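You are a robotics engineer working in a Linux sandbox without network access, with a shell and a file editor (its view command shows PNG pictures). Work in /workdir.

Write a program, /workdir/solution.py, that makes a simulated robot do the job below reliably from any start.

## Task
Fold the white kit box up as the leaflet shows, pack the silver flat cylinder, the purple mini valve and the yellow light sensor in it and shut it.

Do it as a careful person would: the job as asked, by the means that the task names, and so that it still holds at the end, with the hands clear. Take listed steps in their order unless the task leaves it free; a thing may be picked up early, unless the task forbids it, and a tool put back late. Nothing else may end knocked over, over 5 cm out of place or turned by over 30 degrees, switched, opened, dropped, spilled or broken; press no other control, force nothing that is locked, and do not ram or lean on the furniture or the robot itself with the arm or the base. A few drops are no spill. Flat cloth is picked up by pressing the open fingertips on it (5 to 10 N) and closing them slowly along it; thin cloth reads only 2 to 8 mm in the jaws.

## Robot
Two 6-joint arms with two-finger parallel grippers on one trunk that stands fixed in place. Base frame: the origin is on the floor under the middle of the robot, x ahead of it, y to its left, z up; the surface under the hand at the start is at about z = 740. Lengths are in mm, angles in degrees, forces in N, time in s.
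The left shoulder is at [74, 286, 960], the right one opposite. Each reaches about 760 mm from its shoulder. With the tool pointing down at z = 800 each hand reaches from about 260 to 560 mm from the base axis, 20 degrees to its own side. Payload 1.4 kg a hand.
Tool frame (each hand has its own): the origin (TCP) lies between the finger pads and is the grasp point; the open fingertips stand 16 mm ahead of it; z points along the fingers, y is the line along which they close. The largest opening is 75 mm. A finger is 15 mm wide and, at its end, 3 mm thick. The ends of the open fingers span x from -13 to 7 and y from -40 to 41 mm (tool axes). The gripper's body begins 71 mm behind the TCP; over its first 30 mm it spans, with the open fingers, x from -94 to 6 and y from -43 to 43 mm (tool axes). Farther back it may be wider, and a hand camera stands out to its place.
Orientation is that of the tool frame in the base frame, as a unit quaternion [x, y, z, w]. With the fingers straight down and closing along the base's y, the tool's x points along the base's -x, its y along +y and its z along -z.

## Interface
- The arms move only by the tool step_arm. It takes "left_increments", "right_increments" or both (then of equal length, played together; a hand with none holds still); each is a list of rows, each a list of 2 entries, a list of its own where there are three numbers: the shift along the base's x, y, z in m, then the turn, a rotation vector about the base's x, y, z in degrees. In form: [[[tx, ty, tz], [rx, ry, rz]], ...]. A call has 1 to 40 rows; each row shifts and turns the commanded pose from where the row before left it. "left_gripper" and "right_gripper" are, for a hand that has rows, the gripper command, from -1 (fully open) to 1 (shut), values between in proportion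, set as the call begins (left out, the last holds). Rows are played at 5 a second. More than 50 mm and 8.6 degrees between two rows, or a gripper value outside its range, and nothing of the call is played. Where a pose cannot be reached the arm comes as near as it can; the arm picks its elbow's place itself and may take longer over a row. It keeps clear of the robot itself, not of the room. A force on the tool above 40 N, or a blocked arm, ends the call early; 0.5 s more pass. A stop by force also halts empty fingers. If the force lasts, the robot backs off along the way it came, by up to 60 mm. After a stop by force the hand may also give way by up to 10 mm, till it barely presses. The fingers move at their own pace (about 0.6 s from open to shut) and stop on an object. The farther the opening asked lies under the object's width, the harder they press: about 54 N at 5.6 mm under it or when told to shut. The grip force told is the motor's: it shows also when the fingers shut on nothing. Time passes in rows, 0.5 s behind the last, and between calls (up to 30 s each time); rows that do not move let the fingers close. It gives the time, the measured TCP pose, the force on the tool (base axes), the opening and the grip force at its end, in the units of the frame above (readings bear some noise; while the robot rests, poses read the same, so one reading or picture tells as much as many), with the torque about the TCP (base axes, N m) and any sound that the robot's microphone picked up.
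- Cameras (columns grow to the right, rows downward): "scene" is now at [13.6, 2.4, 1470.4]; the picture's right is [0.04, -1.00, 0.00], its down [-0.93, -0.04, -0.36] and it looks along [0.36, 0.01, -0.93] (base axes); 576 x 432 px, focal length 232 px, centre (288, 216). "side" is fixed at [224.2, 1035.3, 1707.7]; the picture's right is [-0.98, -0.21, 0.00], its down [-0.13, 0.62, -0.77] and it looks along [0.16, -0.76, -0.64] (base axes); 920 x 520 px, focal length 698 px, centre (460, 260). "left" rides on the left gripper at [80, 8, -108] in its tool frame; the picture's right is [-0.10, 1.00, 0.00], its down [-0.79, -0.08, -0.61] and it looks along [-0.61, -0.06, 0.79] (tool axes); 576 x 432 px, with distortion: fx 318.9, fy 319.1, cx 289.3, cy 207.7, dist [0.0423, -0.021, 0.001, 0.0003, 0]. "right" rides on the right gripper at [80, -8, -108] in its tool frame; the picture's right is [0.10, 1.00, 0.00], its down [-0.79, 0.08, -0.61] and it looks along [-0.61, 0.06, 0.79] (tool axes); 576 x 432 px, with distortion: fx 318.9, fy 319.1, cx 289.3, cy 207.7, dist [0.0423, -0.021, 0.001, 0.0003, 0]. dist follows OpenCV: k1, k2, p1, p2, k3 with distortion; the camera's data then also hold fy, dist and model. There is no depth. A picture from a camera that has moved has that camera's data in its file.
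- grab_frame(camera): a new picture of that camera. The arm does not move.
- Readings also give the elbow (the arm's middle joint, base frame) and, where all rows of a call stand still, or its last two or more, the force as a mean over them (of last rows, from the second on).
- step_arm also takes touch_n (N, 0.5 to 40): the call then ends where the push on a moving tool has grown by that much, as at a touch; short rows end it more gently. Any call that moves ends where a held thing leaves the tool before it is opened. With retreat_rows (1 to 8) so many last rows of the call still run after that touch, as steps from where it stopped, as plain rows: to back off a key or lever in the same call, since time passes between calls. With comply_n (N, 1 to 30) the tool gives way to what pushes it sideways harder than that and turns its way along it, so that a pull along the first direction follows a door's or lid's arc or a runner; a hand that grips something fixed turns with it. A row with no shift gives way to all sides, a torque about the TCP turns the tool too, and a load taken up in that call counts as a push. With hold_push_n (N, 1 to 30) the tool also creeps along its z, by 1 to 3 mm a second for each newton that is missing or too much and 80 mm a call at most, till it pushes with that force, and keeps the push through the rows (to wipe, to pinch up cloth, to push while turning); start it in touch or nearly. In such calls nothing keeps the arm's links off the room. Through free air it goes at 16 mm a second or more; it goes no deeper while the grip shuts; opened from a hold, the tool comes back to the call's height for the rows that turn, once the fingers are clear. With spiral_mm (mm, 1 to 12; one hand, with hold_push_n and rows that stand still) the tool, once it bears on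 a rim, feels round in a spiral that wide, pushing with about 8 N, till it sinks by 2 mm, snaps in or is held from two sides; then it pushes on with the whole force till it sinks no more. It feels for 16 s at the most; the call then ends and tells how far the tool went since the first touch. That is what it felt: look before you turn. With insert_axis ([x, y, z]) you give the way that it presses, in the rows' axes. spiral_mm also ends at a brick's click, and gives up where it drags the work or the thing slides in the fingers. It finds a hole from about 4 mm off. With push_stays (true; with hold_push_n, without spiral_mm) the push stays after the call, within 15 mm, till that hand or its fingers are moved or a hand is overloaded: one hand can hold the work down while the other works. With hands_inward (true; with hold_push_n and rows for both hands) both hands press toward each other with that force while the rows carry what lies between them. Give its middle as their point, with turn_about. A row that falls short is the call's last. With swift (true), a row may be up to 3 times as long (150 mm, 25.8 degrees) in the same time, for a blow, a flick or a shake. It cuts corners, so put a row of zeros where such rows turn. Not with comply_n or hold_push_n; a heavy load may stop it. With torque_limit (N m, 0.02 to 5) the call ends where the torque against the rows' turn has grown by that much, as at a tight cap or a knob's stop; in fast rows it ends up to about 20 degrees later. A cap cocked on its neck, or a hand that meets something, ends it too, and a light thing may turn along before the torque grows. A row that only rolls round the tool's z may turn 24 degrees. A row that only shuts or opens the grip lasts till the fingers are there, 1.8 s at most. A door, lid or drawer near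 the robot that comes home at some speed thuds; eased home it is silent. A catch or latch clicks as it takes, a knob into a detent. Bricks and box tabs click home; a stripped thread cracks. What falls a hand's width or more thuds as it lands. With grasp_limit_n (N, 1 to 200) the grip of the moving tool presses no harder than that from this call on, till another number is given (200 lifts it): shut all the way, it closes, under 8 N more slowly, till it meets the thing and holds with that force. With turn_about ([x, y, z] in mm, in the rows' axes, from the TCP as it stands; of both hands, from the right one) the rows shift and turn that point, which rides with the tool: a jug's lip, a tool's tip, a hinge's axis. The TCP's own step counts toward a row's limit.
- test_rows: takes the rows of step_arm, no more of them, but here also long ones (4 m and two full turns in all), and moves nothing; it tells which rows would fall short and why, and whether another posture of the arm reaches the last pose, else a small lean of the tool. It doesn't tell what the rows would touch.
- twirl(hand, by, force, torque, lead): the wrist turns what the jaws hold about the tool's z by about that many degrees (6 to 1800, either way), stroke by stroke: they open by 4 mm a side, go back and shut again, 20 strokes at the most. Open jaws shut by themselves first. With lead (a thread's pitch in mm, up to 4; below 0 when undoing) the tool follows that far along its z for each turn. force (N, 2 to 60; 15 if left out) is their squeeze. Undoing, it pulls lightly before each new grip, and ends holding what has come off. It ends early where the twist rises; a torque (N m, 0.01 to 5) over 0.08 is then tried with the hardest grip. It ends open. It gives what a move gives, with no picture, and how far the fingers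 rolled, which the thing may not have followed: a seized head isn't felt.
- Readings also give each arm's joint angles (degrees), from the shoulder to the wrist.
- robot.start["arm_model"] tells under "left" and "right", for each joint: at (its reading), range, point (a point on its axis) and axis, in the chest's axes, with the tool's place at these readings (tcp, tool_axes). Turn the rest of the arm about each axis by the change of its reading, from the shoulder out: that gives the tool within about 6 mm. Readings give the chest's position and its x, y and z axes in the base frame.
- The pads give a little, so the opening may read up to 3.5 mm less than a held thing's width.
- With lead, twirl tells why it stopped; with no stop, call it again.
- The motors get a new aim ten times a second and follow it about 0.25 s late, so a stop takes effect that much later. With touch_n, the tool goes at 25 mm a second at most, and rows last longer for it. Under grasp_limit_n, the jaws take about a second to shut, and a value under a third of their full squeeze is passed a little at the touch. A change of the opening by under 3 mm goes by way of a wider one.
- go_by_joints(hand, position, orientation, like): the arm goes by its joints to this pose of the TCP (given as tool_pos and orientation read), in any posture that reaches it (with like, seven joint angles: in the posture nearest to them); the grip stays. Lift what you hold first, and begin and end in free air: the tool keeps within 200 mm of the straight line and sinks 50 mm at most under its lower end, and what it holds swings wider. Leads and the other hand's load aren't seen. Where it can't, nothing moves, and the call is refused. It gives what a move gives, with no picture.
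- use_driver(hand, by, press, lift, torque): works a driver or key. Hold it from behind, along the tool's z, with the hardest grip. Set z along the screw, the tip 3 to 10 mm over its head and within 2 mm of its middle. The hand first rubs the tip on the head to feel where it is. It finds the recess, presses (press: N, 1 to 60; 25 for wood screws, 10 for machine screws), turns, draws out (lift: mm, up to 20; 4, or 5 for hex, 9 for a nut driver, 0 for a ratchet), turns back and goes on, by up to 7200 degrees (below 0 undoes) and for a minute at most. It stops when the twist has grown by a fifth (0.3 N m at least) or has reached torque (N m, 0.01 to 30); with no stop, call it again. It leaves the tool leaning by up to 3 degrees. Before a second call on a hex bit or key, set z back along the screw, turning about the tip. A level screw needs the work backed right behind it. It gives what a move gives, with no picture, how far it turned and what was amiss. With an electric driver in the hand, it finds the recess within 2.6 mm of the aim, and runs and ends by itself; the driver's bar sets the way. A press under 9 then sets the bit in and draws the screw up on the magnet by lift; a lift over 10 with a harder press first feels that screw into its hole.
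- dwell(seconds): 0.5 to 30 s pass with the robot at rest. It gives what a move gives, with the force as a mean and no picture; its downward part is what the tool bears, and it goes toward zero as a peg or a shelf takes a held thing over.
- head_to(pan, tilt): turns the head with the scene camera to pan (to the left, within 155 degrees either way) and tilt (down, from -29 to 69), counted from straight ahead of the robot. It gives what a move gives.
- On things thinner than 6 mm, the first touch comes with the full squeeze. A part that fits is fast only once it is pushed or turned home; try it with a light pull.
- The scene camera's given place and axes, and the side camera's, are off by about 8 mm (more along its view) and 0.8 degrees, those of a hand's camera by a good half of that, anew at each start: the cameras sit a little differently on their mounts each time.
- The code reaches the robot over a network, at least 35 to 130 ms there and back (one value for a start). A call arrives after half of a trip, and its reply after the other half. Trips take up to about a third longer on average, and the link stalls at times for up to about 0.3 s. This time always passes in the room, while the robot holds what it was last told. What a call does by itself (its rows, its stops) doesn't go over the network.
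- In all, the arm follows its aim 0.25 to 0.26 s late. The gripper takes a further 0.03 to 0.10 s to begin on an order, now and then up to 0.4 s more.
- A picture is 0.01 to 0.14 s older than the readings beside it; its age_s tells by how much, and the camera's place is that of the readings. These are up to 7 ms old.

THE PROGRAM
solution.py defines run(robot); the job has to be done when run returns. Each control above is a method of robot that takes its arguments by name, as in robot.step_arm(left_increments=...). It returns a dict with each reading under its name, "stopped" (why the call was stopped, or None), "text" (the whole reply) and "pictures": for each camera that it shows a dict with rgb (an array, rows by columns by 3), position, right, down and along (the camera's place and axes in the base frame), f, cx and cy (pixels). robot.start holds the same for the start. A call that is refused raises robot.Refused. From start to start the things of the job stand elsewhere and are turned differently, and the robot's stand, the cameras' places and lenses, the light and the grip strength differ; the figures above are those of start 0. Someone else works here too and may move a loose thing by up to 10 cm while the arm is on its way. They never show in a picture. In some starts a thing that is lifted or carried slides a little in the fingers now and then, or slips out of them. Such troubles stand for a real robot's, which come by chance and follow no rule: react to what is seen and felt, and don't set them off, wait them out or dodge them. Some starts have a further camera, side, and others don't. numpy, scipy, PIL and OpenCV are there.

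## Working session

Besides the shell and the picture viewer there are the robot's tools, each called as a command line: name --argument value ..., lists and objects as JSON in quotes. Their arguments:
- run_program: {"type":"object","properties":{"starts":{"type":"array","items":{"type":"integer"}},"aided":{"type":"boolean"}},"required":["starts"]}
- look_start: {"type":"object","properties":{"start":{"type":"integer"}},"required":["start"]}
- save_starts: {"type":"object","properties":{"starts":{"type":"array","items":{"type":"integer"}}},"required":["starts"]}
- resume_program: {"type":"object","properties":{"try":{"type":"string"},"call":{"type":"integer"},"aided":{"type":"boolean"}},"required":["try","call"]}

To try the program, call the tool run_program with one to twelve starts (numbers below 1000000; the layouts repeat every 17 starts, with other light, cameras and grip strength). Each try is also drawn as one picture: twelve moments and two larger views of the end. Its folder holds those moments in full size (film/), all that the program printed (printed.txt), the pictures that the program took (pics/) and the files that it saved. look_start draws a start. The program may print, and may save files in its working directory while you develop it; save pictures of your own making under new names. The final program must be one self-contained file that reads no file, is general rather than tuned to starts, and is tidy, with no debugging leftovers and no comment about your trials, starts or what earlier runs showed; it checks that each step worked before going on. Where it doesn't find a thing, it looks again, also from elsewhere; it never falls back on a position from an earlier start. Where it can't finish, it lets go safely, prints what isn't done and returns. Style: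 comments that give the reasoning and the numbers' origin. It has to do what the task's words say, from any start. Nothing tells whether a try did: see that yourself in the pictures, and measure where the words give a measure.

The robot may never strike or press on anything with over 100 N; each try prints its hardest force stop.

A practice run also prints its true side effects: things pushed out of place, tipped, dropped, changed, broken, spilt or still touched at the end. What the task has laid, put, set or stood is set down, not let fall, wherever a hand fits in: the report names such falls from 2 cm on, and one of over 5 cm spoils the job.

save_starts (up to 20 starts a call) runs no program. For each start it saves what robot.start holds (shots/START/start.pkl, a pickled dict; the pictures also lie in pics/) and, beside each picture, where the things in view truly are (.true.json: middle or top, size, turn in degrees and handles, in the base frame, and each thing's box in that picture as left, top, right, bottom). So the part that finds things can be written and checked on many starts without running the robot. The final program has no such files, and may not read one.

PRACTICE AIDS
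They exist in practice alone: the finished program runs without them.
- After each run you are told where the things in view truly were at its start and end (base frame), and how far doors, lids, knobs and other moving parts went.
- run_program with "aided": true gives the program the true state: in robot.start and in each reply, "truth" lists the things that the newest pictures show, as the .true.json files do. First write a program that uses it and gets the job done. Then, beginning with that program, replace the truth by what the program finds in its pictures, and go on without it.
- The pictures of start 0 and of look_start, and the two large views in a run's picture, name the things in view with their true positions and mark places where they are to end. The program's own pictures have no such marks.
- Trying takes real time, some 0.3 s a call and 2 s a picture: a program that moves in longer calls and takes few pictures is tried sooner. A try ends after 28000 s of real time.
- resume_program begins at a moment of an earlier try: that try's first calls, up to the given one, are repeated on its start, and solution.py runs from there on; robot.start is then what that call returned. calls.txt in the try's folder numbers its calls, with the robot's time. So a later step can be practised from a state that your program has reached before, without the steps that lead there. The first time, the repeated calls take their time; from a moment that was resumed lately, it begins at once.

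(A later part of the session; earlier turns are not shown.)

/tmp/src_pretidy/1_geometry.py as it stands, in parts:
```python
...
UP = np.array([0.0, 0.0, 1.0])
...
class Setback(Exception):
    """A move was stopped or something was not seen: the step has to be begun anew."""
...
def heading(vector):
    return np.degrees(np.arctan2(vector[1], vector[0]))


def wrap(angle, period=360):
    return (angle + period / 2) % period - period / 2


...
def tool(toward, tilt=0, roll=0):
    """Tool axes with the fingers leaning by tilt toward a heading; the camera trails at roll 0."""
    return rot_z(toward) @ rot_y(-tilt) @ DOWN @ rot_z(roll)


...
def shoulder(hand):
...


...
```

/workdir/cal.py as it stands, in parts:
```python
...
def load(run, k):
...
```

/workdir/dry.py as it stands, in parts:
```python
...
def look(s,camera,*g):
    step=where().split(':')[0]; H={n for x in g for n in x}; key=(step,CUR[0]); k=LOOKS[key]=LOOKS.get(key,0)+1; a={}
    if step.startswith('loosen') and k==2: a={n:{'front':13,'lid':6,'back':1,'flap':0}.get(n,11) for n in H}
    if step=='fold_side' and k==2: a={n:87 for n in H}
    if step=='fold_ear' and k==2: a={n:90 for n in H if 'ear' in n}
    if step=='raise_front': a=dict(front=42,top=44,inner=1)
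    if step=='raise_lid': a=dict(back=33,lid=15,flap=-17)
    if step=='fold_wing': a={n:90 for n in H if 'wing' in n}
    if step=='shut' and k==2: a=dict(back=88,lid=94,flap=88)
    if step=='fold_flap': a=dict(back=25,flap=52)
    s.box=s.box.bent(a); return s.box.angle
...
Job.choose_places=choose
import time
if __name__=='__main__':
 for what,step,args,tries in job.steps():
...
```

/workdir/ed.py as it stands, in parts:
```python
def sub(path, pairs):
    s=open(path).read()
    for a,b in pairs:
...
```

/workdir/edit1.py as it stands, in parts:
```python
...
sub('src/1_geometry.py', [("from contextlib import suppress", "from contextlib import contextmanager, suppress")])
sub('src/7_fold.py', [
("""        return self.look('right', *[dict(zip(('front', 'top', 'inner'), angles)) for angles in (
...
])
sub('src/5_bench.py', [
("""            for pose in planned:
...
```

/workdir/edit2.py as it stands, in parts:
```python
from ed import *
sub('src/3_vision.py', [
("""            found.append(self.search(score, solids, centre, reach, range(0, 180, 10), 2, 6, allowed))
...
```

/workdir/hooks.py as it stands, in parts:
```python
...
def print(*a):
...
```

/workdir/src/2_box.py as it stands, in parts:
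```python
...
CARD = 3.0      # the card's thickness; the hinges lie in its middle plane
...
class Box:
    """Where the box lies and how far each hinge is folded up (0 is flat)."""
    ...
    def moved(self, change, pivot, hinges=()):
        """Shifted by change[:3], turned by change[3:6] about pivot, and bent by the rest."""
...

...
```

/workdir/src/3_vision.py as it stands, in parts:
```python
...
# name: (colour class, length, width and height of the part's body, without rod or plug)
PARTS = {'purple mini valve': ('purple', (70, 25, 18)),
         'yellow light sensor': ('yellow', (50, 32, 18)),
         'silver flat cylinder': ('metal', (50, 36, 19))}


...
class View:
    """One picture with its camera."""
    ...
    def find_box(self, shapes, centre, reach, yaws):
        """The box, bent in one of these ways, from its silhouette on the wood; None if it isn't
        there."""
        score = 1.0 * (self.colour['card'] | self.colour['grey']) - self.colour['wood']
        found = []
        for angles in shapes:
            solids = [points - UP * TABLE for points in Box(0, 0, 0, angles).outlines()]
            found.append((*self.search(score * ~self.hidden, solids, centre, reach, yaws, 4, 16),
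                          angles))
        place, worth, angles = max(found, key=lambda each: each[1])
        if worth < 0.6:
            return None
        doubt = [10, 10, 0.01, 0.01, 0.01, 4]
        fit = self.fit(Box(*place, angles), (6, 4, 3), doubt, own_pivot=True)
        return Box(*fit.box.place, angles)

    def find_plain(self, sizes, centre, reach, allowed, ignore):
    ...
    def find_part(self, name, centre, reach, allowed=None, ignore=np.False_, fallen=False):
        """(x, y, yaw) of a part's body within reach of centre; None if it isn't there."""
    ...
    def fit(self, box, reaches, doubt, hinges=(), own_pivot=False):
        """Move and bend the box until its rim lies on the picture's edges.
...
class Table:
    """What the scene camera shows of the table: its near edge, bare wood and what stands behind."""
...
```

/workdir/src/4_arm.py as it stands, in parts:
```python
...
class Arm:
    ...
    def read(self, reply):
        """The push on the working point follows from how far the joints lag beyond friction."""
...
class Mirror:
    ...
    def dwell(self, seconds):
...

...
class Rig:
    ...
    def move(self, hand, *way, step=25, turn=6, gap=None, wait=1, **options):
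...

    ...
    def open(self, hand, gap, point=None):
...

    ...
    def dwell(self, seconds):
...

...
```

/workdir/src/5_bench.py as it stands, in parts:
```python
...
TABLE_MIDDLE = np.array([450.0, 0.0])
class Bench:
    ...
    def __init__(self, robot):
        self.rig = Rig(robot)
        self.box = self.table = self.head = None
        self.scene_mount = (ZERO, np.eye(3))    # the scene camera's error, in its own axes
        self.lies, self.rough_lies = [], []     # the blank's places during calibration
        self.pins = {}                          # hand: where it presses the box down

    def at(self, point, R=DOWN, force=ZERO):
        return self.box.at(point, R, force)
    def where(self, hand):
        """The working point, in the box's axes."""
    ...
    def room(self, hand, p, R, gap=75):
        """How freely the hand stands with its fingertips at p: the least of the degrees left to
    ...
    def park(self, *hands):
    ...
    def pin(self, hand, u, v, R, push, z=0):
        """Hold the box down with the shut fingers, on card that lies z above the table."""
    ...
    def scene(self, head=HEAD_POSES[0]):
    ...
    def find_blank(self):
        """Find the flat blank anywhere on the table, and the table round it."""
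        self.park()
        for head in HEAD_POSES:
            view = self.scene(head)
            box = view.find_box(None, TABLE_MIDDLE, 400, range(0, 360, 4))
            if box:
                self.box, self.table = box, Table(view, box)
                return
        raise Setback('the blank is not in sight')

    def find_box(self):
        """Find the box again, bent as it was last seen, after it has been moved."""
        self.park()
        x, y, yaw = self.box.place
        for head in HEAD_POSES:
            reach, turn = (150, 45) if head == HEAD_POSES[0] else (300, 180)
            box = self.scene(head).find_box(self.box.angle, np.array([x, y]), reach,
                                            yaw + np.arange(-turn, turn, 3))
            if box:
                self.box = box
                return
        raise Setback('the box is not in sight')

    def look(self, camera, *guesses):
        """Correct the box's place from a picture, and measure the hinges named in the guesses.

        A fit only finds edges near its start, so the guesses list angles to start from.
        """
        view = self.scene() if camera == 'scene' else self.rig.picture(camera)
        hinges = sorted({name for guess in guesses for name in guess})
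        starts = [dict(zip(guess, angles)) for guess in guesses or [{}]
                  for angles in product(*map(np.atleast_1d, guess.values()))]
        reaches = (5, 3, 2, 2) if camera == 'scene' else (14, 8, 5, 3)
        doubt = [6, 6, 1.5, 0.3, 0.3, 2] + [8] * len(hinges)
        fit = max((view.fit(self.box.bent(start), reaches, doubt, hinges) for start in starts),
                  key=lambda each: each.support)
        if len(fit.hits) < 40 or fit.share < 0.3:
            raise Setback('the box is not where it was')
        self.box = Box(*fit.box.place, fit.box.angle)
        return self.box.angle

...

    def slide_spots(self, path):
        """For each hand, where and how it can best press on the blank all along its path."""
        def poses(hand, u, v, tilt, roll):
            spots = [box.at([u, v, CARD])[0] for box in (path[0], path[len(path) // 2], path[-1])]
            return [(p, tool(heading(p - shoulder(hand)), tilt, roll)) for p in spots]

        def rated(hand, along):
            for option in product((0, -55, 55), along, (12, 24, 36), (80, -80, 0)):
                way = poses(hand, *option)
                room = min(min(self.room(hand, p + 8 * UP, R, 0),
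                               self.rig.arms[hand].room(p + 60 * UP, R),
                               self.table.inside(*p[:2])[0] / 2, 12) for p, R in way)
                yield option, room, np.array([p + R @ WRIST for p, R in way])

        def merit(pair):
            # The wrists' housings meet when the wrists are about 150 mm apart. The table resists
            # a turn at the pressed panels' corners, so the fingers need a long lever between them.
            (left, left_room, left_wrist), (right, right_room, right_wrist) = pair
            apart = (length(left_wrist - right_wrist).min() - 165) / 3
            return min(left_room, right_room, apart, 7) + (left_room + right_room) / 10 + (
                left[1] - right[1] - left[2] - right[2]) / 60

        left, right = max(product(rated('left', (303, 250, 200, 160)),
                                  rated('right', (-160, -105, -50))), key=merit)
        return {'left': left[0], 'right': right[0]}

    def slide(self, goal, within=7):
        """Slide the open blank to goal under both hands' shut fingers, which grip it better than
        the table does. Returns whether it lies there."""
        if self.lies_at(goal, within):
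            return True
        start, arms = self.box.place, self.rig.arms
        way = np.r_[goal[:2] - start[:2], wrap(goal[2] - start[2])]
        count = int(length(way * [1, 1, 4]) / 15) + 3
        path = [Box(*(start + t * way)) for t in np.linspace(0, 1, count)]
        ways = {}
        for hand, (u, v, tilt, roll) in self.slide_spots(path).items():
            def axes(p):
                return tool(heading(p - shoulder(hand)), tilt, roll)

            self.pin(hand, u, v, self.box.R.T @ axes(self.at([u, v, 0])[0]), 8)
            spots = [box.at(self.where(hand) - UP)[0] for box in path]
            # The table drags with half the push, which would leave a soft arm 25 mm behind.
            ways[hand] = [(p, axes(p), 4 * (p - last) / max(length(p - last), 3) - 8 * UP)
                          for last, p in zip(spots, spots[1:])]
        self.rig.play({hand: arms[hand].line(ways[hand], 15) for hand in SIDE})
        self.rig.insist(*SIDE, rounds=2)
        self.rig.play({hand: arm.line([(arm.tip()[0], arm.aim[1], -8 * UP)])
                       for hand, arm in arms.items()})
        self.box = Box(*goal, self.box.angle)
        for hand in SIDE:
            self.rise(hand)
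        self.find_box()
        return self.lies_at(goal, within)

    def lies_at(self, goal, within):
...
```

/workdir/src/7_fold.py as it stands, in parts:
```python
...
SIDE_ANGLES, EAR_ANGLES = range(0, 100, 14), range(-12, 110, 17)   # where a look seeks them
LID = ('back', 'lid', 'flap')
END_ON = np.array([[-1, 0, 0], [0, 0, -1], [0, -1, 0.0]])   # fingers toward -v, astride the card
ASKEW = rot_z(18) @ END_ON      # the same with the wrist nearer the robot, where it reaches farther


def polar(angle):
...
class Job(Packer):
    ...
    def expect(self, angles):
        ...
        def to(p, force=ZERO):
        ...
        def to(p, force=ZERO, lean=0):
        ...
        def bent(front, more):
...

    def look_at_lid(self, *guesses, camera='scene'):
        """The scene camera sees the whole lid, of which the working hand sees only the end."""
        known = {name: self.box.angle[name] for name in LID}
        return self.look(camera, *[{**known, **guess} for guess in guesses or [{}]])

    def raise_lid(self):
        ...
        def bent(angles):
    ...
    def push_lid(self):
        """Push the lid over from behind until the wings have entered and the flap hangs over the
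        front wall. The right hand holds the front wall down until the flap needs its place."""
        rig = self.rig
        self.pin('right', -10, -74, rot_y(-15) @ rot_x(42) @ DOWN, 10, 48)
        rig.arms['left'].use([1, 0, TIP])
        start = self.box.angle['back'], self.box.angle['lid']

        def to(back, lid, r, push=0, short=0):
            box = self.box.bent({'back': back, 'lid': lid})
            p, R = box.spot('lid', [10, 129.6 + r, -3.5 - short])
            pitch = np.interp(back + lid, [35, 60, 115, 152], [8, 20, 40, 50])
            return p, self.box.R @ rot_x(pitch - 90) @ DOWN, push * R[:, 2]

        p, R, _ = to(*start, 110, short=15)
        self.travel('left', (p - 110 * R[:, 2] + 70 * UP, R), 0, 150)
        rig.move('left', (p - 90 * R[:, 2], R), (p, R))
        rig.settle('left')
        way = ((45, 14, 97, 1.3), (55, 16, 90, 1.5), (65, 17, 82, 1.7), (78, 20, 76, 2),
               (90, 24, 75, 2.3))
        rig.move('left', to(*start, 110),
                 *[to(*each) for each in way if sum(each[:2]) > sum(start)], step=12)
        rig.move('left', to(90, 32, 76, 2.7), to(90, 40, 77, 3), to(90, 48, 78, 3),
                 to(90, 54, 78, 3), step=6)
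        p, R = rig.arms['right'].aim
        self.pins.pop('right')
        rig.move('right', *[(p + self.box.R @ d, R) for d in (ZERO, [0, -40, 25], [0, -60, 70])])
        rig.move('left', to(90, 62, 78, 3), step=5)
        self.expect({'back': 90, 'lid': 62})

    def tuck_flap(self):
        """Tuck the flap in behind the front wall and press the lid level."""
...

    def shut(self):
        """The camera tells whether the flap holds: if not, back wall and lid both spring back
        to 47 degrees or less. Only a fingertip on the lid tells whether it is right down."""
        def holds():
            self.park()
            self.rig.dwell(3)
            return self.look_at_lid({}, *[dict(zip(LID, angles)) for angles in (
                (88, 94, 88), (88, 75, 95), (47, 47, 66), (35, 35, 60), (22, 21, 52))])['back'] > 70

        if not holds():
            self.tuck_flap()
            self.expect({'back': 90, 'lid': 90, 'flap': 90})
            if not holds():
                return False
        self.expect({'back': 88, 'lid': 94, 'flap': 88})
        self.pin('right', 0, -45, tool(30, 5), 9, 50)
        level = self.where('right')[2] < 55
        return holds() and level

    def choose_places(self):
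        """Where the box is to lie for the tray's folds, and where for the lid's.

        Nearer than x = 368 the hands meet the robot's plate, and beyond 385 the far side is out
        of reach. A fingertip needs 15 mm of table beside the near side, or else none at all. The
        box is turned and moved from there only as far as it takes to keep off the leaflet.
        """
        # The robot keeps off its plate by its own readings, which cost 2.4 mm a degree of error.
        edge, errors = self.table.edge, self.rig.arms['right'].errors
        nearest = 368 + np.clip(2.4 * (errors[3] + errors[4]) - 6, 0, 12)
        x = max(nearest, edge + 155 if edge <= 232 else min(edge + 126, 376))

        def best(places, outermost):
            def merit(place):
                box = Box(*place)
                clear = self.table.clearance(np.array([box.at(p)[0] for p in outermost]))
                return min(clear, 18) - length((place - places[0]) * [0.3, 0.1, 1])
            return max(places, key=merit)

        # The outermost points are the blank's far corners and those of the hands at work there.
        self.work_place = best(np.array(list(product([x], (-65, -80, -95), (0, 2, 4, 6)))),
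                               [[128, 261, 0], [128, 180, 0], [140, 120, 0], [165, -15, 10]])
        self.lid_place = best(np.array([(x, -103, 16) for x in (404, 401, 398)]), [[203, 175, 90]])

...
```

```bash
cd /workdir; cat src/1_geometry.py src/2_box.py; cat build
```

```text
"""Fold the white kit box from its flat blank, pack three parts in it and shut it.

The arms are soft and read their pose some degrees wrong, so the program first calibrates them on
the blank, whose outline is known. It slides the blank to where both hands reach it well and
follows the leaflet: sides, ears, front wall, inner wall, back wall and lid, wings and flap; then
it packs and shuts. One hand pins the card while the other folds. Card springs back by about half,
so a crease that has to stay is folded well past its place and held there. Each step is checked
with a camera, the jaws or the microphone, and is begun anew if it has not worked.

Units are mm, degrees and N. A pose is a place p and a matrix R whose columns are the axes.
"""
import copy
from contextlib import contextmanager, suppress
from functools import lru_cache
from itertools import product

import cv2
import numpy as np
from scipy.ndimage import label, map_coordinates, median_filter, minimum_filter1d
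from scipy.optimize import least_squares
from scipy.spatial.transform import Rotation

TABLE = 740.0                       # height of the table top
SIDE = {'left': 1, 'right': -1}     # sign of y on each hand's side
OTHER = {'left': 'right', 'right': 'left'}
UP = np.array([0.0, 0.0, 1.0])
ZERO = np.zeros(3)


class Setback(Exception):
    """A move was stopped or something was not seen: the step has to be begun anew."""


class Slip(Setback):
    """A move was stopped because something left the jaws."""


# ---------------------------------------------------------------------------------------------
# Rotations and the arms' kinematics
# ---------------------------------------------------------------------------------------------

def rotation(vector):
    return cv2.Rodrigues(np.radians(np.asarray(vector, float)))[0]


def rotation_vector(R):
    return np.degrees(Rotation.from_matrix(R).as_rotvec())


def rot_x(angle):
    return rotation([angle, 0, 0])


def rot_y(angle):
    return rotation([0, angle, 0])


def rot_z(angle):
    return rotation([0, 0, angle])


def sin(angle):
    return np.sin(np.radians(angle))


def cos(angle):
    return np.cos(np.radians(angle))


def heading(vector):
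    return np.degrees(np.arctan2(vector[1], vector[0]))


def wrap(angle, period=360):
    return (angle + period / 2) % period - period / 2


def length(vector):
    return np.linalg.norm(vector, axis=-1)


DOWN = np.diag([-1.0, 1.0, -1.0])   # fingers straight down, closing along y
TIP = 16.0                          # the fingertips stand this far ahead of the TCP
WRIST = np.array([-44, 0, -166.3])  # where the wrist's last two axes meet, in tool axes


def tool(toward, tilt=0, roll=0):
    """Tool axes with the fingers leaning by tilt toward a heading; the camera trails at roll 0."""
    return rot_z(toward) @ rot_y(-tilt) @ DOWN @ rot_z(roll)


# Links and joint ranges are those of robot.start["arm_model"], without its third joint, which
# never moves. The elbow is kept from its last 20 degrees, where the arm is all but straight.
JOINT_RANGE = np.array([[-148, 173], [-88, 118], [20, 175], [-88, 88], [2, 178], [-118, 118]])


def shoulder(hand):
    return np.array([60.0, 300.0 * SIDE[hand], 960.0])


def forward(hand, q):
    """The TCP's place, its axes and the Jacobian (mm and radians) at joint angles q."""
    s = SIDE[hand]
    chain = (([0, 0, -s], q[0], [20, 0, 0]), ([0, 1, 0], q[1], [0, 0, 264]),
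             ([0, 1, 0], q[2] - 90, [245, 0, 60]), ([0, 1, 0], q[3], [74, 0, 0]),
             ([0, 0, s], q[4] - 90, [0, 0, 0]), ([-s, 0, 0], q[5], [166.3, 0, -44]))
    p, R, axes, pivots = shoulder(hand), np.eye(3), [], []
    for axis, angle, link in chain:
        axes.append(R @ axis)
        pivots.append(p)
        R = R @ rotation(np.array(axis) * angle)
        p = p + R @ link
    jacobian = np.vstack([np.cross(axes, p - np.array(pivots)).T, np.transpose(axes)])
    return p, R @ [[0, 0, 1], [0, 1, 0], [-1, 0, 0]], jacobian


def inverse(hand, p, R):
    """Joint angles for a pose of the TCP, elbow up; None beyond the arm's reach."""
    s, x, z = SIDE[hand], R[:, 0], R[:, 2]
    wrist = p + R @ WRIST - shoulder(hand)
    out = rot_z(heading(wrist))[:, 0]
    pitch = np.degrees(np.arctan2(-z[2], z @ out))
    yaw = np.degrees(np.arcsin(np.clip(z @ np.cross(UP, out), -1, 1)))
    r, h = wrist @ out - 20 - 74 * cos(pitch), wrist[2] + 74 * sin(pitch)
    upper, fore, span = 264.0, np.hypot(245, 60), np.hypot(r, h)
    if not upper - fore < span < upper + fore:
        return None
    elbow = np.degrees(np.arccos((upper**2 + fore**2 - span**2) / (2 * upper * fore)))
    rise = heading([r, h]) + np.degrees(np.arccos((upper**2 + span**2 - fore**2)
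                                                  / (2 * upper * span)))
    slope = rise - 180 + elbow - heading([245, 60])
    unrolled = -(out * sin(pitch) + UP * cos(pitch))
    roll = heading([unrolled @ x, np.cross(unrolled, x) @ z])
    return np.array([-s * heading(wrist), 90 - rise, rise - slope, pitch + slope,
                     90 + s * yaw, -s * roll])


@lru_cache(maxsize=None)
def hand_points(gap):
    """Points 13 mm apart or less on the hand's outside, in tool axes, without the fingers' ends.

    A finger is a triangular plate that is straight on the camera's side and thickens toward its
    root; its measures are from the hand camera's pictures, the body's from the task's text.
    """
    points = []
    for z in np.arange(-8, -70, -12):
        back = np.interp(-z, [1, 22, 39, 49, 54], [-20, -40, -60, -80, -105])
        outer = gap / 2 + np.interp(-z, [0, 20, 38, 54], [8, 15, 22, 30])
        points += [(x, y, z) for x in np.linspace(back, 6.5, int(-back / 13) + 3)
                   for y in (-outer, -gap / 2, gap / 2, outer)]
    points += [(x, y, z) for x in np.linspace(-94, 6, 9) for y in np.linspace(-43, 43, 8)
               for z in (-71, -86, -101)]
    points += [(-44 + 32 * cos(a), 32 * sin(a), z) for a in range(0, 360, 24)
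               for z in range(-113, -200, -13)]
    points += [(x, y, z) for x in (20, 33, 46, 59, 70, 80, 91, 102) for y in (-24, -12, 0, 12, 24)
               for z in ((-98, -110, -120, -130) if x >= 70 else (-120,))]
    return np.array(points, float)


# ---------------------------------------------------------------------------------------------
# The box: flat panels on hinges
# ---------------------------------------------------------------------------------------------
# The box's axes start in the middle of its floor: v runs toward the lid and u across, away from
# the robot. Names with + lie at +u. The outline was measured in hand-camera pictures of the blank.

CARD = 3.0      # the card's thickness; the hinges lie in its middle plane


def make_panels():
    """name: (parent, outline in the flat blank, a point on the hinge, direction away from it)"""
    def both(half):
        return half + [(-u, v) for u, v in half[::-1]]

    panels = {
        'base': (None, both([(91.5, -81.5), (91.5, 81.5)]), (0, 0), (0, 1)),
        'back': ('base', both([(92, 81.5), (92, 129.7)]), (0, 81.5), (0, 1)),
        'lid': ('back', both([(87.8, 129.7), (87.8, 282.5)]), (0, 129.7), (0, 1)),
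        'flap': ('lid', both([(83, 282.5), (71, 323.5)]), (0, 282.5), (0, 1)),
        'front': ('base', both([(92.3, -129.6), (92.3, -81.5)]), (0, -81.5), (0, -1)),
        'top': ('front', both([(88, -136.3), (88, -129.6)]), (0, -129.6), (0, -1)),
        'inner': ('top', both([(28, -182.8), (30, -185.8), (60, -185.8), (62, -182.8),
                               (86, -182.8), (88, -136.3)]), (0, -136.3), (0, -1))}
    side = [(91.5, -78.2), (140, -78.2), (140, 78.2), (91.5, 78.2)]
    front_ear = [(95, -138.7), (128, -138.7), (138, -118.7), (138, -78.2), (95, -78.2)]
    back_ear = [(95, 78.2), (138, 78.2), (138, 113.7), (128, 134.1), (95, 134.1)]
    wing = [(87, 136.2), (96.4, 138.3), (107, 146.7), (118, 161.7), (127.6, 180.4),
            (127.6, 261.4), (87, 277.5)]
    for s in (1, -1):
        for kind, parent, outline, hinge, way in (
                ('side', 'base', side, (91.5 * s, 0), (s, 0)),
                ('front ear', named('side', s), front_ear, (0, -78.2), (0, -1)),
                ('back ear', named('side', s), back_ear, (0, 78.2), (0, 1)),
                ('wing', 'lid', wing, (87 * s, 0), (s, 0))):
            panels[named(kind, s)] = (parent, [(s * u, v) for u, v in outline][::s], hinge, way)
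    return panels


def named(kind, s):
    return kind + ('+' if s > 0 else '-')


PANELS = make_panels()
NAMES = list(PANELS)


def make_rim():
    """Points every 4 mm round each panel and both slots, on both faces of the card.

    Returns their places, their outward directions, their faces (+-1), their panels' numbers and
    the numbers of the panels beyond (-1 where the card is cut).
    """
    def covers(name, point):
        return cv2.pointPolygonTest(np.float32(PANELS[name][1]), tuple(point), False) > 0

    loops = [(name, PANELS[name][1]) for name in NAMES]
    loops += [('base', [(u, -73.2), (u + 36, -73.2), (u + 36, -77.7), (u, -77.7)])
              for u in (27, -63)]
    rows = []
    for name, loop in loops:
        loop = np.array(loop, float)
        for a, b in zip(loop, np.roll(loop, -1, 0)):
            size = length(b - a)
            if size < 6:
                continue
            out = np.array([b[1] - a[1], a[0] - b[0]]) / size
            for t in np.linspace(2.5 / size, 1 - 2.5 / size, max(2, int(size / 4))):
                x = a + t * (b - a)
                beyond = next((i for i, other in enumerate(NAMES)
                               if other != name and covers(other, x + 1.2 * out)), -1)
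                rows += [(*x, face * CARD / 2, *out, 0, face, NAMES.index(name), beyond)
                         for face in (1, -1)]
    rows = np.array(rows)
    return rows[:, :3], rows[:, 3:6], rows[:, 6], rows[:, 7].astype(int), rows[:, 8].astype(int)


def make_hull(outline):
    """The outward normals and offsets of an outline's convex hull."""
    corners = cv2.convexHull(np.float32(outline))[:, 0]
    sides = np.roll(corners, -1, 0) - corners
    normals = np.c_[sides[:, 1], -sides[:, 0]] / length(sides)[:, None]
    return normals, (normals * corners).sum(1)


RIM_AT, RIM_OUT, RIM_FACE, RIM_PANEL, RIM_BEYOND = make_rim()
HULLS = [make_hull(PANELS[name][1]) for name in NAMES]


class Box:
    """Where the box lies and how far each hinge is folded up (0 is flat)."""

    def __init__(self, x, y, yaw, angle=None):
        self.p, self.R = np.array([x, y, TABLE + CARD / 2]), rot_z(yaw)
        self.angle = dict(angle or dict.fromkeys(NAMES, 0.0))

    @property
    def place(self):
        return np.array([self.p[0], self.p[1], heading(self.R[:, 0])])

    def bent(self, angles):
        box = copy.copy(self)
        box.angle = {**self.angle, **angles}
        return box

    def moved(self, change, pivot, hinges=()):
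        """Shifted by change[:3], turned by change[3:6] about pivot, and bent by the rest."""
        box = self.bent({name: self.angle[name] + a for name, a in zip(hinges, change[6:])})
        turn = rotation(change[3:6])
        box.p, box.R = pivot + turn @ (self.p - pivot) + change[:3], turn @ self.R
        return box

    def frames(self):
        """For each panel, the R and p that take points of the flat blank to the room."""
        frames = {None: (self.R, self.p)}
        for name, (parent, _, (u, v), (du, dv)) in PANELS.items():
            R, p = frames[parent]
            turned = R @ rotation(np.array([dv, -du, 0]) * self.angle[name])
            frames[name] = (turned, p + (R - turned) @ [u, v, 0])
        return tuple(np.array([frames[name][k] for name in NAMES]) for k in (0, 1))

    def spot(self, name, point):
        """Where a point of the flat blank is now, and its panel's axes."""
        R, p = (each[NAMES.index(name)] for each in self.frames())
        return p + R @ point, R

    def rim(self, numbers):
        R, p = (each[RIM_PANEL[numbers]] for each in self.frames())
        return np.einsum('nij,nj->ni', R, RIM_AT[numbers]) + p

    def outlines(self):
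        return [np.c_[PANELS[name][1], np.zeros(len(PANELS[name][1]))] @ R.T + p
                for name, R, p in zip(NAMES, *self.frames())]

    def distance(self, points):
        """About how near the points come to the card."""
        nearest = np.inf
        for R, p, (normals, offsets) in zip(*self.frames(), HULLS):
            local = (points - p) @ R
            beside = np.maximum((local[:, :2] @ normals.T - offsets).max(1), 0)
            nearest = min(nearest, np.hypot(beside, local[:, 2]).min())
        return nearest - CARD / 2

    def at(self, point, R=DOWN, force=ZERO):
        """A way point given in the box's axes, with its height counted from the table."""
        return self.p + self.R @ (point - UP * CARD / 2), self.R @ R, self.R @ force

    def local(self, p):
        return (p - self.p) @ self.R + UP * CARD / 2


#!/bin/bash
# build [dev [stop_at [run_dir step]]]
cd /workdir
if [ "$1" != dev ]; then cat src/[1-9]*.py > solution.py
else ( cat src/[1-9]*.py | sed 's/^def run(robot):/def _run(robot, job):/; /^    job = Job(robot)$/d'; cat hooks.py; echo "STOP_AT = ${2:-99}"; [ -n "$X" ] && cat $X
  if [ -n "$3" ]; then echo "RESUME = '$(base64 -w0 runs/$3/ck_$4.pkl)'"; grep -m1 "^STEP $4 " runs/$3/log.txt >&2; else echo "RESUME = None"; fi ) > solution.py
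fi
python3 -m py_compile solution.py && python3 -m pyflakes solution.py 2>/dev/null | head
```

```bash
cd /workdir; cp -r src /tmp/src_ctx8; cat > /tmp/e1.py <<'EOF'
from ed import *
sub('src/3_vision.py', [
('''PARTS = {'purple mini valve': ('purple', (70, 25, 18)),
         'yellow light sensor': ('yellow', (50, 32, 18)),
         'silver flat cylinder': ('metal', (50, 36, 19))}
''', '''PARTS = {'silver flat cylinder': ('metal', (50, 36, 19)),
         'purple mini valve': ('purple', (70, 25, 18)),
         'yellow light sensor': ('yellow', (50, 32, 18))}
'''),
('''        """The box, bent in one of these ways, from its silhouette on the wood; None if it isn't
        there."""
''', '''        """(x, y, yaw) of the box, bent in any of these ways, from its silhouette on the wood;
        None if it isn't there."""
'''),
('''        fit = self.fit(Box(*place, angles), (6, 4, 3), doubt, own_pivot=True)
        return Box(*fit.box.place, angles)
''', '''        return self.fit(Box(*place, angles), (6, 4, 3), doubt, own_pivot=True).box.place
'''),
])
sub('src/5_bench.py', [
('''        self.pins = {}                          # hand: where it presses the box down
''', '''        self.pins = {}                          # hand: where it presses the box down
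        self.bends = [{}]                       # angles that hinges may have gone to unseen
'''),
('''            box = view.find_box(None, TABLE_MIDDLE, 400, range(0, 360, 4))
            if box:
                self.box, self.table = box, Table(view, box)
                return
''', '''            place = view.find_box([None], TABLE_MIDDLE, 400, range(0, 360, 4))
            if place is not None:
                self.box = Box(*place)
                self.table = Table(view, self.box)
                return
'''),
('''        """Find the box again, bent as it was last seen, after it has been moved."""
        self.park()
        x, y, yaw = self.box.place
''', '''        """Find the box again after it has been moved."""
        self.park()
        x, y, yaw = self.box.place
        shapes = [self.box.bent(angles).angle for angles in self.bends]
'''),
('''            box = self.scene(head).find_box(self.box.angle, np.array([x, y]), reach,
                                            yaw + np.arange(-turn, turn, 3))
            if box:
                self.box = box
                return
''', '''            place = self.scene(head).find_box(shapes, np.array([x, y]), reach,
                                              yaw + np.arange(-turn, turn, 3))
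            if place is not None:
                self.box = Box(*place, self.box.angle)
                return
'''),
('len(fit.hits) < 40 or fit.share < 0.3', 'len(fit.hits) < 25 or fit.share < 0.3'),
('self.rig.arms[hand].room(p + 60 * UP, R)', 'self.rig.arms[hand].room(p + 90 * UP, R)'),
])
s = open('src/7_fold.py').read()
a, b = s.index('    def shut(self):'), s.index('    def choose_places(self):')
s = s[:a] + '''    def parts_show(self):
        """If the flap does not hold, the lid springs right up and the coloured parts are seen."""
        self.park()
        self.rig.dwell(3)
        view = self.scene()
        return any(view.find_part(name, self.box.p[:2], 90) is not None
                   for name, (colour, _) in PARTS.items() if colour != 'metal')

    def feel_lid(self):
        """The height at which a pressing fingertip comes to rest over the box: about 45 mm on a
        lid that is right down, and 36 mm or less if there is none."""
        self.pin('right', 0, -45, tool(30, 5), 9, 50)
        height = self.where('right')[2]
        self.park()
        return height

    def shut(self):
        """Shut the lid if it is open, then feel that it is level and see that it stays so."""
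        self.bends = [*SPRUNG, SHUT]
        if self.parts_show() or self.feel_lid() < 39:
            self.look_at_lid({}, *SPRUNG)
            self.tuck_flap()
            if self.parts_show():
                raise Setback('the lid has sprung open')
        return 39 < self.feel_lid() < 55 and not self.parts_show()

''' + s[b:]
open('src/7_fold.py', 'w').write(s)
sub('src/7_fold.py', [
('''LID = ('back', 'lid', 'flap')
''', '''LID = ('back', 'lid', 'flap')
# The lid when shut, and when it has sprung back from being raised, half shut and shut.
SHUT, *SPRUNG = (dict(zip(LID, angles))
                 for angles in ((88, 94, 88), (22, 21, 52), (35, 35, 60), (47, 47, 66)))
'''),
('''        start = self.box.angle['back'], self.box.angle['lid']

''', '''        start = self.box.angle['back'], self.box.angle['lid']
        # From here on the hands keep high enough for a lid that springs up again.
        self.expect(SPRUNG[-1])

'''),
('''        rig.move('left', to(90, 62, 78, 3), step=5)
        self.expect({'back': 90, 'lid': 62})
''', '''        rig.move('left', to(90, 62, 78, 3), step=5)
'''),
('''    def look_at_lid(self, *guesses, camera='scene'):
''', '''    def look_at_lid(self, *guesses):
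'''),
('''        return self.look(camera, *[{**known, **guess} for guess in guesses or [{}]])
''', '''        return self.look('scene', *[{**known, **guess} for guess in guesses])
'''),
])
EOF
python3 /tmp/e1.py; grep -n "look_at_lid\|find_box" src/*.py; cat t_slide.py; awk 'length>100' src/*.py
```

```text
src/3_vision.py:105:    def find_box(self, shapes, centre, reach, yaws):
src/5_bench.py:120:            place = view.find_box([None], TABLE_MIDDLE, 400, range(0, 360, 4))
src/5_bench.py:127:    def find_box(self):
src/5_bench.py:134:            place = self.scene(head).find_box(shapes, np.array([x, y]), reach,
src/5_bench.py:288:        self.find_box()
src/7_fold.py:390:    def look_at_lid(self, *guesses):
src/7_fold.py:447:        return self.look_at_lid({}, guess)['back'] > 22
src/7_fold.py:476:        return self.look_at_lid({name: range(0, 100, 22), 'lid': (12, 24)})[name] > 78
src/7_fold.py:503:        return self.look_at_lid(guess)['flap'] > 35
src/7_fold.py:611:            self.look_at_lid({}, *SPRUNG)
src/7_fold.py:709:                        self.find_box()
exec(open('cal.py').read().split("if __name__")[0])
job=load('runs/069_start79',3)
print(job.box.place,job.work_place,[a.errors.round(1) for a in job.rig.arms.values()])
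start=job.box.place; goal=job.work_place
way=np.r_[goal[:2]-start[:2],wrap(goal[2]-start[2])]
path=[Box(*(start+t*way)) for t in np.linspace(0,1,15)]
print(job.slide_spots(path))
hand='left'
for option in product((0,-55,55),(303,250,200,160),(12,24,36),(80,-80,0)):
    u,v,tilt,roll=option
    spots=[b.at([u,v,CARD])[0] for b in (path[0],path[7],path[-1])]
    W=[(p,tool(heading(p-shoulder(hand)),tilt,roll)) for p in spots]
    r=[min(f(p,R) for p,R in W) for f in (lambda p,R:job.room(hand,p+8*UP,R,0),lambda p,R:job.rig.arms[hand].room(p+60*UP,R),lambda p,R:job.rig.arms[hand].room(p+87*UP,R),lambda p,R:job.table.inside(*p[:2])[0]/2)]
    if min(r[0],r[1],r[3])>0 and roll==80: print(option,np.round(r))
```

```bash
cd /workdir; export OMP_NUM_THREADS=1; cat cal.py | head -30; ls -d runs/06[5-9]* | wc -l; ls runs/06[5-9]*/ck_3.pkl | wc -l; nproc
cat > t_slide2.py <<'EOF'
exec(open('cal.py').read().split("if __name__")[0])
import sys
for run in sys.argv[1:]:
    job=load(run,3)
    start=job.box.place; goal=job.work_place
    if job.lies_at(goal,7): print(run,'there'); continue
    way=np.r_[goal[:2]-start[:2],wrap(goal[2]-start[2])]
    path=[Box(*(start+t*way)) for t in np.linspace(0,1,15)]
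    out=[]
    for H in (60,90):
        src=open('src/5_bench.py').read(); a=src.index('    def slide_spots'); b=src.index('    def slide(self')
        import textwrap; ns=dict(globals()); exec(textwrap.dedent(src[a:b]).replace('p + 90 * UP',f'p + {H} * UP'),ns)
        ch=ns['slide_spots'](job,path); r={}
        for hand,(u,v,tilt,roll) in ch.items():
            spots=[b.at([u,v,CARD])[0] for b in (path[0],path[7],path[-1])]
            W=[(p,tool(heading(p-shoulder(hand)),tilt,roll)) for p in spots]
            r[hand[0]]=((u,v,tilt,roll),[round(min(f(p,R) for p,R in W)) for f in (lambda p,R:job.room(hand,p+8*UP,R,0),lambda p,R:job.rig.arms[hand].room(p+87*UP,R))])
        out.append(r)
    print(run[5:],start.round(),out[0],'' if out[0]==out[1] else f'\n        -> {out[1]}')
EOF
ls -d runs/06[5-9]*/ | while read d; do [ -f $d/ck_3.pkl ] && echo ${d%/}; done | xargs -P 4 -n 4 python3 t_slide2.py 2>&1 | cut -c1-200
```

```text
import os; os.environ['OMP_NUM_THREADS']='1'
import sys, glob, time, re
src = ''.join(open(f).read() for f in sorted(glob.glob('src/[1-9]*.py'))).replace('def run(robot):', 'def _run(robot):')
exec(src)
h = open('hooks.py').read()
import pickle, zlib
class D: spy = None
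exec(h[h.index('CLASSES ='):h.index('import zlib')].replace('if isinstance(x, Spy): return', 'if 0: return'))
np.set_printoptions(precision=1, suppress=True, linewidth=200)
def load(run, k):
    return thaw(pickle.loads(zlib.decompress(open(f'{run}/ck_{k}.pkl', 'rb').read()))[2])
def truth(run, k):
    t = None
    for l in open(run + '/log.txt'):
        if l.startswith(f'STEP {k} '): break
        m = re.findall(r'box=\(([-\d,]+)', l)
        if m: t = np.array([float(x) for x in m[-1].split(',')[:3]])
    return t
if __name__ == '__main__':
  for run in sorted(glob.glob('runs/063_start*')):
    for k in (2, 5):
        j = load(run, k); t = truth(run, k); arms = list(j.rig.arms.values()); n = len(ERROR_SIZES)
        def misfit(z):
            lies = z[2 * n:].reshape(-1, 3)
            return np.hstack([arm.misfit(errors, lies) for arm, errors in zip(arms, (z[:n], z[n:2 * n]))] + [((lies - j.rough_lies) / [12, 12, 1.5]).ravel()])
        z0 = np.hstack([a.errors for a in arms] + j.lies)
        t0 = time.time()
        r = least_squares(misfit, z0, x_scale=np.r_[ERROR_SIZES, ERROR_SIZES, [12, 12, 1.5] * len(j.lies)], method='lm')
        r2 = least_squares(misfit, r.x, x_scale=np.r_[ERROR_SIZES, ERROR_SIZES, [12, 12, 1.5] * len(j.lies)], loss='soft_l1', f_scale=2, max_nfev=10)
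        print(run[-2:], k, 'rough', j.rough_lies[-1] - t, 'was', z0[-3:] - t, round((misfit(z0)**2).sum()), 'lm', r.x[-3:] - t, round(2 * r.cost), r.nfev, 'soft', r2.x[-3:] - t, f'{time.time() - t0:.1f}s')
51
39
1
066_start51 [ 333. -119.   -2.] {'l': ((0, 303, 12, 80), [19, 45]), 'r': ((0, -160, 12, 80), [19, 36])} 
066_start52 [ 361. -163.   17.] {'l': ((55, 303, 12, 80), [19, 45]), 'r': ((0, -160, 12, 80), [19, 47])} 
066_start53 [386. -73. -15.] {'l': ((0, 303, 12, 80), [19, 46]), 'r': ((0, -160, 12, 80), [19, 40])} 
066_start54 [459.  -6. -21.] {'l': ((0, 303, 12, 80), [19, 34]), 'r': ((0, -160, 12, 80), [19, 45])} 
065_start42 [513.  18.  18.] {'l': ((0, 303, 12, 80), [19, 43]), 'r': ((0, -160, 12, 80), [19, 30])} 
065_start44 [359. -85.  20.] {'l': ((55, 303, 12, 80), [19, 33]), 'r': ((0, -160, 12, 80), [19, 46])} 
065_start48 [320.  10. -43.] {'l': ((0, 303, 12, 80), [19, 38]), 'r': ((55, -50, 12, 80), [16, 46])} 
065_start50 [ 477. -160.    7.] {'l': ((0, 303, 12, 80), [19, 45]), 'r': ((0, -160, 12, 80), [19, 44])} 
065_start26 [349. -75.   1.] {'l': ((0, 303, 12, 80), [19, 42]), 'r': ((0, -160, 12, 80), [19, 44])} 
065_start28 [484. 106. -43.] {'l': ((-55, 303, 24, 80), [15, 23]), 'r': ((0, -160, 12, 80), [19, 42])} 
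065_start29 [367. -83.  26.] {'l': ((55, 303, 12, 80), [12, 30]), 'r': ((0, -160, 12, 80), [19, 43])} 
065_start30 [ 359. -121.  -14.] {'l': ((0, 303, 12, 80), [19, 46]), 'r': ((0, -160, 12, 80), [19, 34])} 
065_start32 [439.  47. -14.] {'l': ((0, 303, 12, 80), [19, 41]), 'r': ((0, -160, 12, 80), [19, 47])} 
065_start35 [ 360. -162.   17.] {'l': ((55, 303, 12, 80), [19, 45]), 'r': ((0, -160, 12, 80), [19, 47])} 
065_start36 [385. -74. -15.] {'l': ((0, 303, 12, 80), [19, 45]), 'r': ((0, -160, 12, 80), [19, 41])} 
065_start37 [455.  -7. -21.] {'l': ((0, 303, 12, 80), [19, 34]), 'r': ((0, -160, 12, 80), [19, 45])} 
067_start63 [365. -83.  25.] {'l': ((55, 303, 12, 80), [12, 30]), 'r': ((0, -160, 12, 80), [19, 44])} 
067_start64 [ 359. -121.  -14.] {'l': ((0, 303, 12, 80), [19, 46]), 'r': ((0, -160, 12, 80), [19, 34])} 
067_start65 [320.  10. -43.] {'l': ((0, 303, 12, 80), [19, 38]), 'r': ((55, -50, 12, 80), [16, 47])} 
067_start66 [437.  48. -14.] {'l': ((0, 303, 12, 80), [19, 41]), 'r': ((0, -160, 12, 80), [19, 48])} 
067_start67 [ 477. -163.    7.] {'l': ((0, 303, 12, 80), [19, 44]), 'r': ((0, -160, 12, 80), [19, 44])} 
067_start68 [ 334. -118.   -1.] {'l': ((0, 303, 12, 80), [19, 44]), 'r': ((0, -160, 12, 80), [19, 37])} 
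067_start69 [ 360. -162.   17.] {'l': ((55, 303, 12, 80), [19, 45]), 'r': ((0, -160, 12, 80), [19, 47])} 
067_start70 [388. -72. -14.] {'l': ((0, 303, 12, 80), [19, 45]), 'r': ((0, -160, 12, 80), [19, 41])} 
066_start59 [512.  20.  18.] {'l': ((0, 303, 12, 80), [19, 43]), 'r': ((0, -160, 12, 80), [19, 30])} 
066_start60 [348. -75.   1.] {'l': ((0, 303, 12, 80), [19, 42]), 'r': ((0, -160, 12, 80), [19, 44])} 
066_start61 [358. -84.  20.] {'l': ((55, 303, 12, 80), [19, 33]), 'r': ((0, -160, 12, 80), [19, 46])} 
066_start62 [483. 106. -43.] {'l': ((0, 303, 36, 80), [14, 21]), 'r': ((0, -160, 12, 80), [19, 42])} 
066_start55 [323.  32. -24.] {'l': ((0, 303, 12, 80), [19, 45]), 'r': ((55, -160, 12, -80), [17, 43])} 
066_start56 [ 490. -189.  -17.] {'l': ((0, 303, 12, 80), [19, 27]), 'r': ((0, -160, 12, 80), [19, 44])} 
066_start57 [296. -12. -24.] {'l': ((0, 303, 12, 80), [19, 46]), 'r': ((55, -105, 12, -80), [12, 42])} 
066_start58 [325. -51.  32.] {'l': ((55, 160, 12, 80), [2, 42]), 'r': ((0, -160, 12, 80), [19, 45])} 
069_start77 [348. -77.   1.] {'l': ((0, 303, 12, 80), [19, 41]), 'r': ((0, -160, 12, 80), [19, 45])} 
069_start79 [484. 107. -43.] {'l': ((0, 303, 24, -80), [17, 0]), 'r': ((0, -160, 12, 80), [19, 42])} 
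        -> {'l': ((0, 303, 36, 80), [14, 21]), 'r': ((0, -160, 12, 80), [19, 42])}
069_start83 [437.  48. -14.] {'l': ((0, 303, 12, 80), [19, 41]), 'r': ((0, -160, 12, 80), [19, 48])} 
067_start71 [455.  -8. -22.] {'l': ((0, 303, 12, 80), [19, 34]), 'r': ((0, -160, 12, 80), [19, 46])} 
067_start72 [323.  33. -24.] {'l': ((0, 303, 12, 80), [19, 45]), 'r': ((55, -160, 12, -80), [16, 43])} 
067_start73 [ 488. -188.  -17.] {'l': ((0, 303, 12, 80), [19, 27]), 'r': ((0, -160, 12, 80), [19, 44])} 
067_start74 [296. -14. -24.] {'l': ((0, 303, 12, 80), [19, 46]), 'r': ((55, -105, 12, -80), [13, 42])} 
```

```bash
cd /workdir; export OMP_NUM_THREADS=1; python3 - <<'EOF'
s=open('dry.py').read()
s=s.replace("import time\nif __name__","SH=[0]\ndef shows(s): s.park(); SH[0]+=1; return SH[0]==1\nJob.parts_show=shows\nimport time\nif __name__").replace("    if step=='shut' and k==2: a=dict(back=88,lid=94,flap=88)\n","")
open('dry.py','w').write(s)
EOF
for s in 0 4 7 11; do python3 dry.py $s 2>&1 | grep -v "^loosen\|^fold_\|sights" | cut -c1-220; done
cat > /tmp/t2.py <<'EOF'
exec(open('cal.py').read().split("if __name__")[0])
# find_box and parts_show on logged scene pictures of the shut step
for run in sorted(glob.glob('runs/069*/'))+sorted(glob.glob('runs/067*/'))[:4]:
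    run=run.rstrip('/'); job=load(run,25); job.bends=[*SPRUNG,SHUT]
    for e in pickle.load(open(run+'/log.pkl','rb')):
        if e['cam']=='scene' and e['tag'].startswith('shut'):
            v=View({**e['pic'],'rgb':cv2.imdecode(e['pic']['rgb'],-1)}); v.p,v.R,v.pivot=e['pose']
            job.scene=lambda *a:v; job.park=lambda *a:None; job.rig.dwell=lambda s:None
            t0=time.time(); sh=job.parts_show(); job.find_box(); print(run[5:],e['n'],sh,job.box.place-e['truth']['box'][:3],e['truth'].get('lid'),f'{time.time()-t0:.1f}s')
EOF
python3 /tmp/t2.py
```

```text
begin()                    joint 10
calibrate                  joint 10
places [368. -65.   0.] [ 404 -103   16] edge 207.0 far 592.0 box [ 336. -121.   -1.] {'sil': array([525., 406.,  67.]), 'pur': array([ 571., -339.,  -53.]), 'yel': array([ 548., -484.,  134.])} 0.0
clear_the_way()           
slide(array([368., -65.,   joint 10 table 23
calibrate                  joint 10 plate 46
slide(array([368., -65.,  
raise_front()              joint 34 table 21
roll_front()               joint 34 r:inner(roll_front:312) r:front(roll_front:353) r:top(roll_front:353)
shift_tray()               joint 32 table 20 l:base(shift_tray:379/travel:68) r:inner(shift_tray:382) r:front(shift_tray:382) r:top(shift_tray:382)
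raise_lid()                arms 4!(raise_lid:438 (27, np.int64(92), (10, 10))) joint 28 plate 42 table 15 r:front(raise_lid:423) r:top(raise_lid:423) r:inner(raise_lid:423) l:flap(raise_lid:430)
   put silver flat cylinder [399.9 -88.6 106. ] tilt 10
pack('silver flat cylinder joint 4 table 19 r:base(pack:220/park:86)
   put purple mini valve [446.3 -90.9 -74. ] tilt 10
pack('purple mini valve',) joint 8 leaf 41 table 22
   put yellow light sensor [ 365.8 -129.5  -74. ] tilt 10
pack('yellow light sensor' joint 5 table 22
shut()                     arms 26 joint 4 plate 24!(shut:612/tuck_flap:539 [ 102   24 -130]) table 18 l:lid(shut:612/tuck_flap:539) l:flap(shut:612/tuck_flap:539) l:wing+(shut:612/tuck_flap:539) l:wing-(shut:612/tuck_fl
time 1108 calls 341
begin()                    joint 10
calibrate                  joint 10
places [368. -65.   0.] [ 404 -103   16] edge 199.0 far 544.0 box [324.  35. -23.] {'sil': array([ 293., -281.,   16.]), 'pur': array([448., 438.,  86.]), 'yel': array([474., 546.,  90.])} 0.0
   put silver flat cylinder [ 360.  -360.   168.7] tilt -10
clear_the_way()            joint 10 plate 44 table 19
slide(array([368., -65.,   joint 10 plate 37 table 23
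calibrate                  joint 10 plate 46
slide(array([368., -65.,  
raise_front()              joint 34 table 21
roll_front()               joint 34 r:inner(roll_front:312) r:front(roll_front:353) r:top(roll_front:353)
shift_tray()               joint 32 table 20 l:base(shift_tray:379/travel:68) r:inner(shift_tray:382) r:front(shift_tray:382) r:top(shift_tray:382)
raise_lid()                arms 4!(raise_lid:438 (27, np.int64(92), (10, 10))) joint 28 plate 42 table 15 r:front(raise_lid:423) r:top(raise_lid:423) r:inner(raise_lid:423) l:flap(raise_lid:430)
   put silver flat cylinder [ 450.4 -105.3  -74. ] tilt 0
pack('silver flat cylinder joint 10 table 19 r:base(pack:220/park:86)
   put purple mini valve [ 361.7 -115.1  106. ] tilt 10
pack('purple mini valve',) joint 6 table 22
   put yellow light sensor [399.9 -88.6 106. ] tilt 10
pack('yellow light sensor' joint 8 table 22
shut()                     arms 26 joint 4 plate 24!(shut:612/tuck_flap:539 [ 102   24 -130]) table 18 l:lid(shut:612/tuck_flap:539) l:flap(shut:612/tuck_flap:539) l:wing+(shut:612/tuck_flap:539) l:wing-(shut:612/tuck_fl
time 1144 calls 354
begin()                    joint 10
calibrate                  joint 10 plate 46
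places [368. -95.   6.] [ 398 -103   16] edge 195.0 far 484.0 box [324. -52.  33.] {'sil': array([463., 328., -22.]), 'pur': array([ 412., -339.,   96.]), 'yel': array([ 331., -421.,  110.])} 0.0
   put purple mini valve [ 440.  -380.   168.1] tilt 0
clear_the_way()            joint 10 table 24
slide(array([368., -95.,   joint 10 plate 3!(slide:276/pin:97 [ -94  -43 -101]) table 23
calibrate                  joint 10 plate 46 leaf 19!(calibrate:70/travel:74 [193. 262. 152.])
slide(array([368., -95.,  
raise_front()              joint 22 table 21
roll_front()               joint 29 r:inner(roll_front:312) r:front(roll_front:353) r:top(roll_front:353)
shift_tray()               joint 33 table 20 l:base(shift_tray:379/travel:68) r:front(shift_tray:382) r:top(shift_tray:382) r:inner(shift_tray:382)
raise_lid()                arms 4!(raise_lid:438 (27, np.int64(92), (10, 10))) joint 26 plate 36 table 15 r:front(raise_lid:423) r:top(raise_lid:423) r:inner(raise_lid:423) l:flap(raise_lid:430)
   put silver flat cylinder [ 398. -103.  106.] tilt 10
pack('silver flat cylinder joint 3 leaf 41 table 19 r:base(pack:220/park:86)
   put purple mini valve [440.3 -90.9 -74. ] tilt 0
pack('purple mini valve',) joint 4 leaf 36 table 24
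   put yellow light sensor [ 355.7 -115.1  106. ] tilt 0
pack('yellow light sensor' joint 6 table 24
shut()                     arms 26 joint 5 plate 18!(shut:612/tuck_flap:539 [ 102   24 -130]) table 18 l:lid(shut:612/tuck_flap:539) l:flap(shut:612/tuck_flap:539) l:wing+(shut:612/tuck_flap:539) l:wing-(shut:612/tuck_fl
time 1143 calls 353
begin()                    joint 10
calibrate                  joint 10
places [376 -65   0] [ 404 -103   16] edge 299.0 far 716.0 box [479.  99. -44.] {'sil': array([ 380., -427.,   16.]), 'pur': array([409., 312., 151.]), 'yel': array([ 374.,  413., -142.])} 0.0
   put purple mini valve [ 400.   500.  -149.5] tilt 0
clear_the_way()            joint 10 table 24
slide(array([376, -65,   0 joint 10 plate 32 table 19
calibrate                  joint 10
slide(array([376, -65,   0
raise_front()              joint 33 table 21
roll_front()               joint 33 r:inner(roll_front:312) r:front(roll_front:353) r:top(roll_front:353)
shift_tray()               joint 32 table 20 l:base(shift_tray:379/travel:68) r:inner(shift_tray:382) r:front(shift_tray:382) r:top(shift_tray:382)
raise_lid()                arms 4!(raise_lid:438 (27, np.int64(92), (10, 10))) joint 28 plate 42 table 15 r:front(raise_lid:423) r:top(raise_lid:423) r:inner(raise_lid:423) l:flap(raise_lid:430)
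   put silver flat cylinder [ 450.4 -105.3  -74. ] tilt 0
pack('silver flat cylinder joint 10 table 19 r:base(pack:220/park:86)
   put purple mini valve [ 361.7 -115.1  106. ] tilt 10
pack('purple mini valve',) joint 6 table 22
   put yellow light sensor [399.9 -88.6 106. ] tilt 10
pack('yellow light sensor' joint 8 table 22
shut()                     arms 26 joint 4 plate 24!(shut:612/tuck_flap:539 [ 102   24 -130]) table 18 l:lid(shut:612/tuck_flap:539) l:flap(shut:612/tuck_flap:539) l:wing+(shut:612/tuck_flap:539) l:wing-(shut:612/tuck_fl
time 1126 calls 349
069_start77 490 True [ 0.6 -2.6 -0.4] None 0.3s
069_start77 532 False [ 0.6 -3.9 -0.1] None 0.3s
069_start77 542 False [ 0.6 -3.8 -0.2] None 0.3s
069_start79 510 True [2.4 6.1 2.1] None 0.3s
069_start79 555 False [4.5 3.2 0.6] None 0.3s
069_start79 566 False [4.6 3.4 0.6] None 0.3s
069_start83 563 True [-0.   2.2 -0.2] None 0.3s
069_start83 602 False [ 1.3  1.  -0.8] None 0.3s
069_start83 612 False [ 1.4  1.1 -0.7] None 0.3s
067_start63 496 True [-3.   0.5  1.3] None 0.3s
067_start63 534 False [-1.2 -2.5  0.3] None 0.3s
067_start63 542 False [-1.4 -2.1  0.6] None 0.3s
067_start64 505 True [-1.4  2.   0.2] None 0.3s
067_start64 547 False [ 0.3 -0.3  0. ] None 0.3s
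067_start64 557 False [ 0.4 -0.3 -0. ] None 0.3s
067_start65 498 True [ 1.   1.3 -0.2] None 0.3s
067_start65 542 False [ 1.9  0.4 -0.7] None 0.3s
067_start65 553 False [ 2.9  0.3 -0.8] None 0.3s
067_start65 555 False [ 2.6  0.4 -0.5] None 0.3s
067_start65 566 False [ 3.  -0.5 -0.9] None 0.3s
067_start66 552 True [-0.1  2.4 -0.5] None 0.4s
067_start66 596 False [1.8 1.8 0.3] None 0.4s
067_start66 607 False [1.7 1.9 0.2] None 0.4s
```

```bash
cd /workdir; ./build dev
```

```text
(no output)
```

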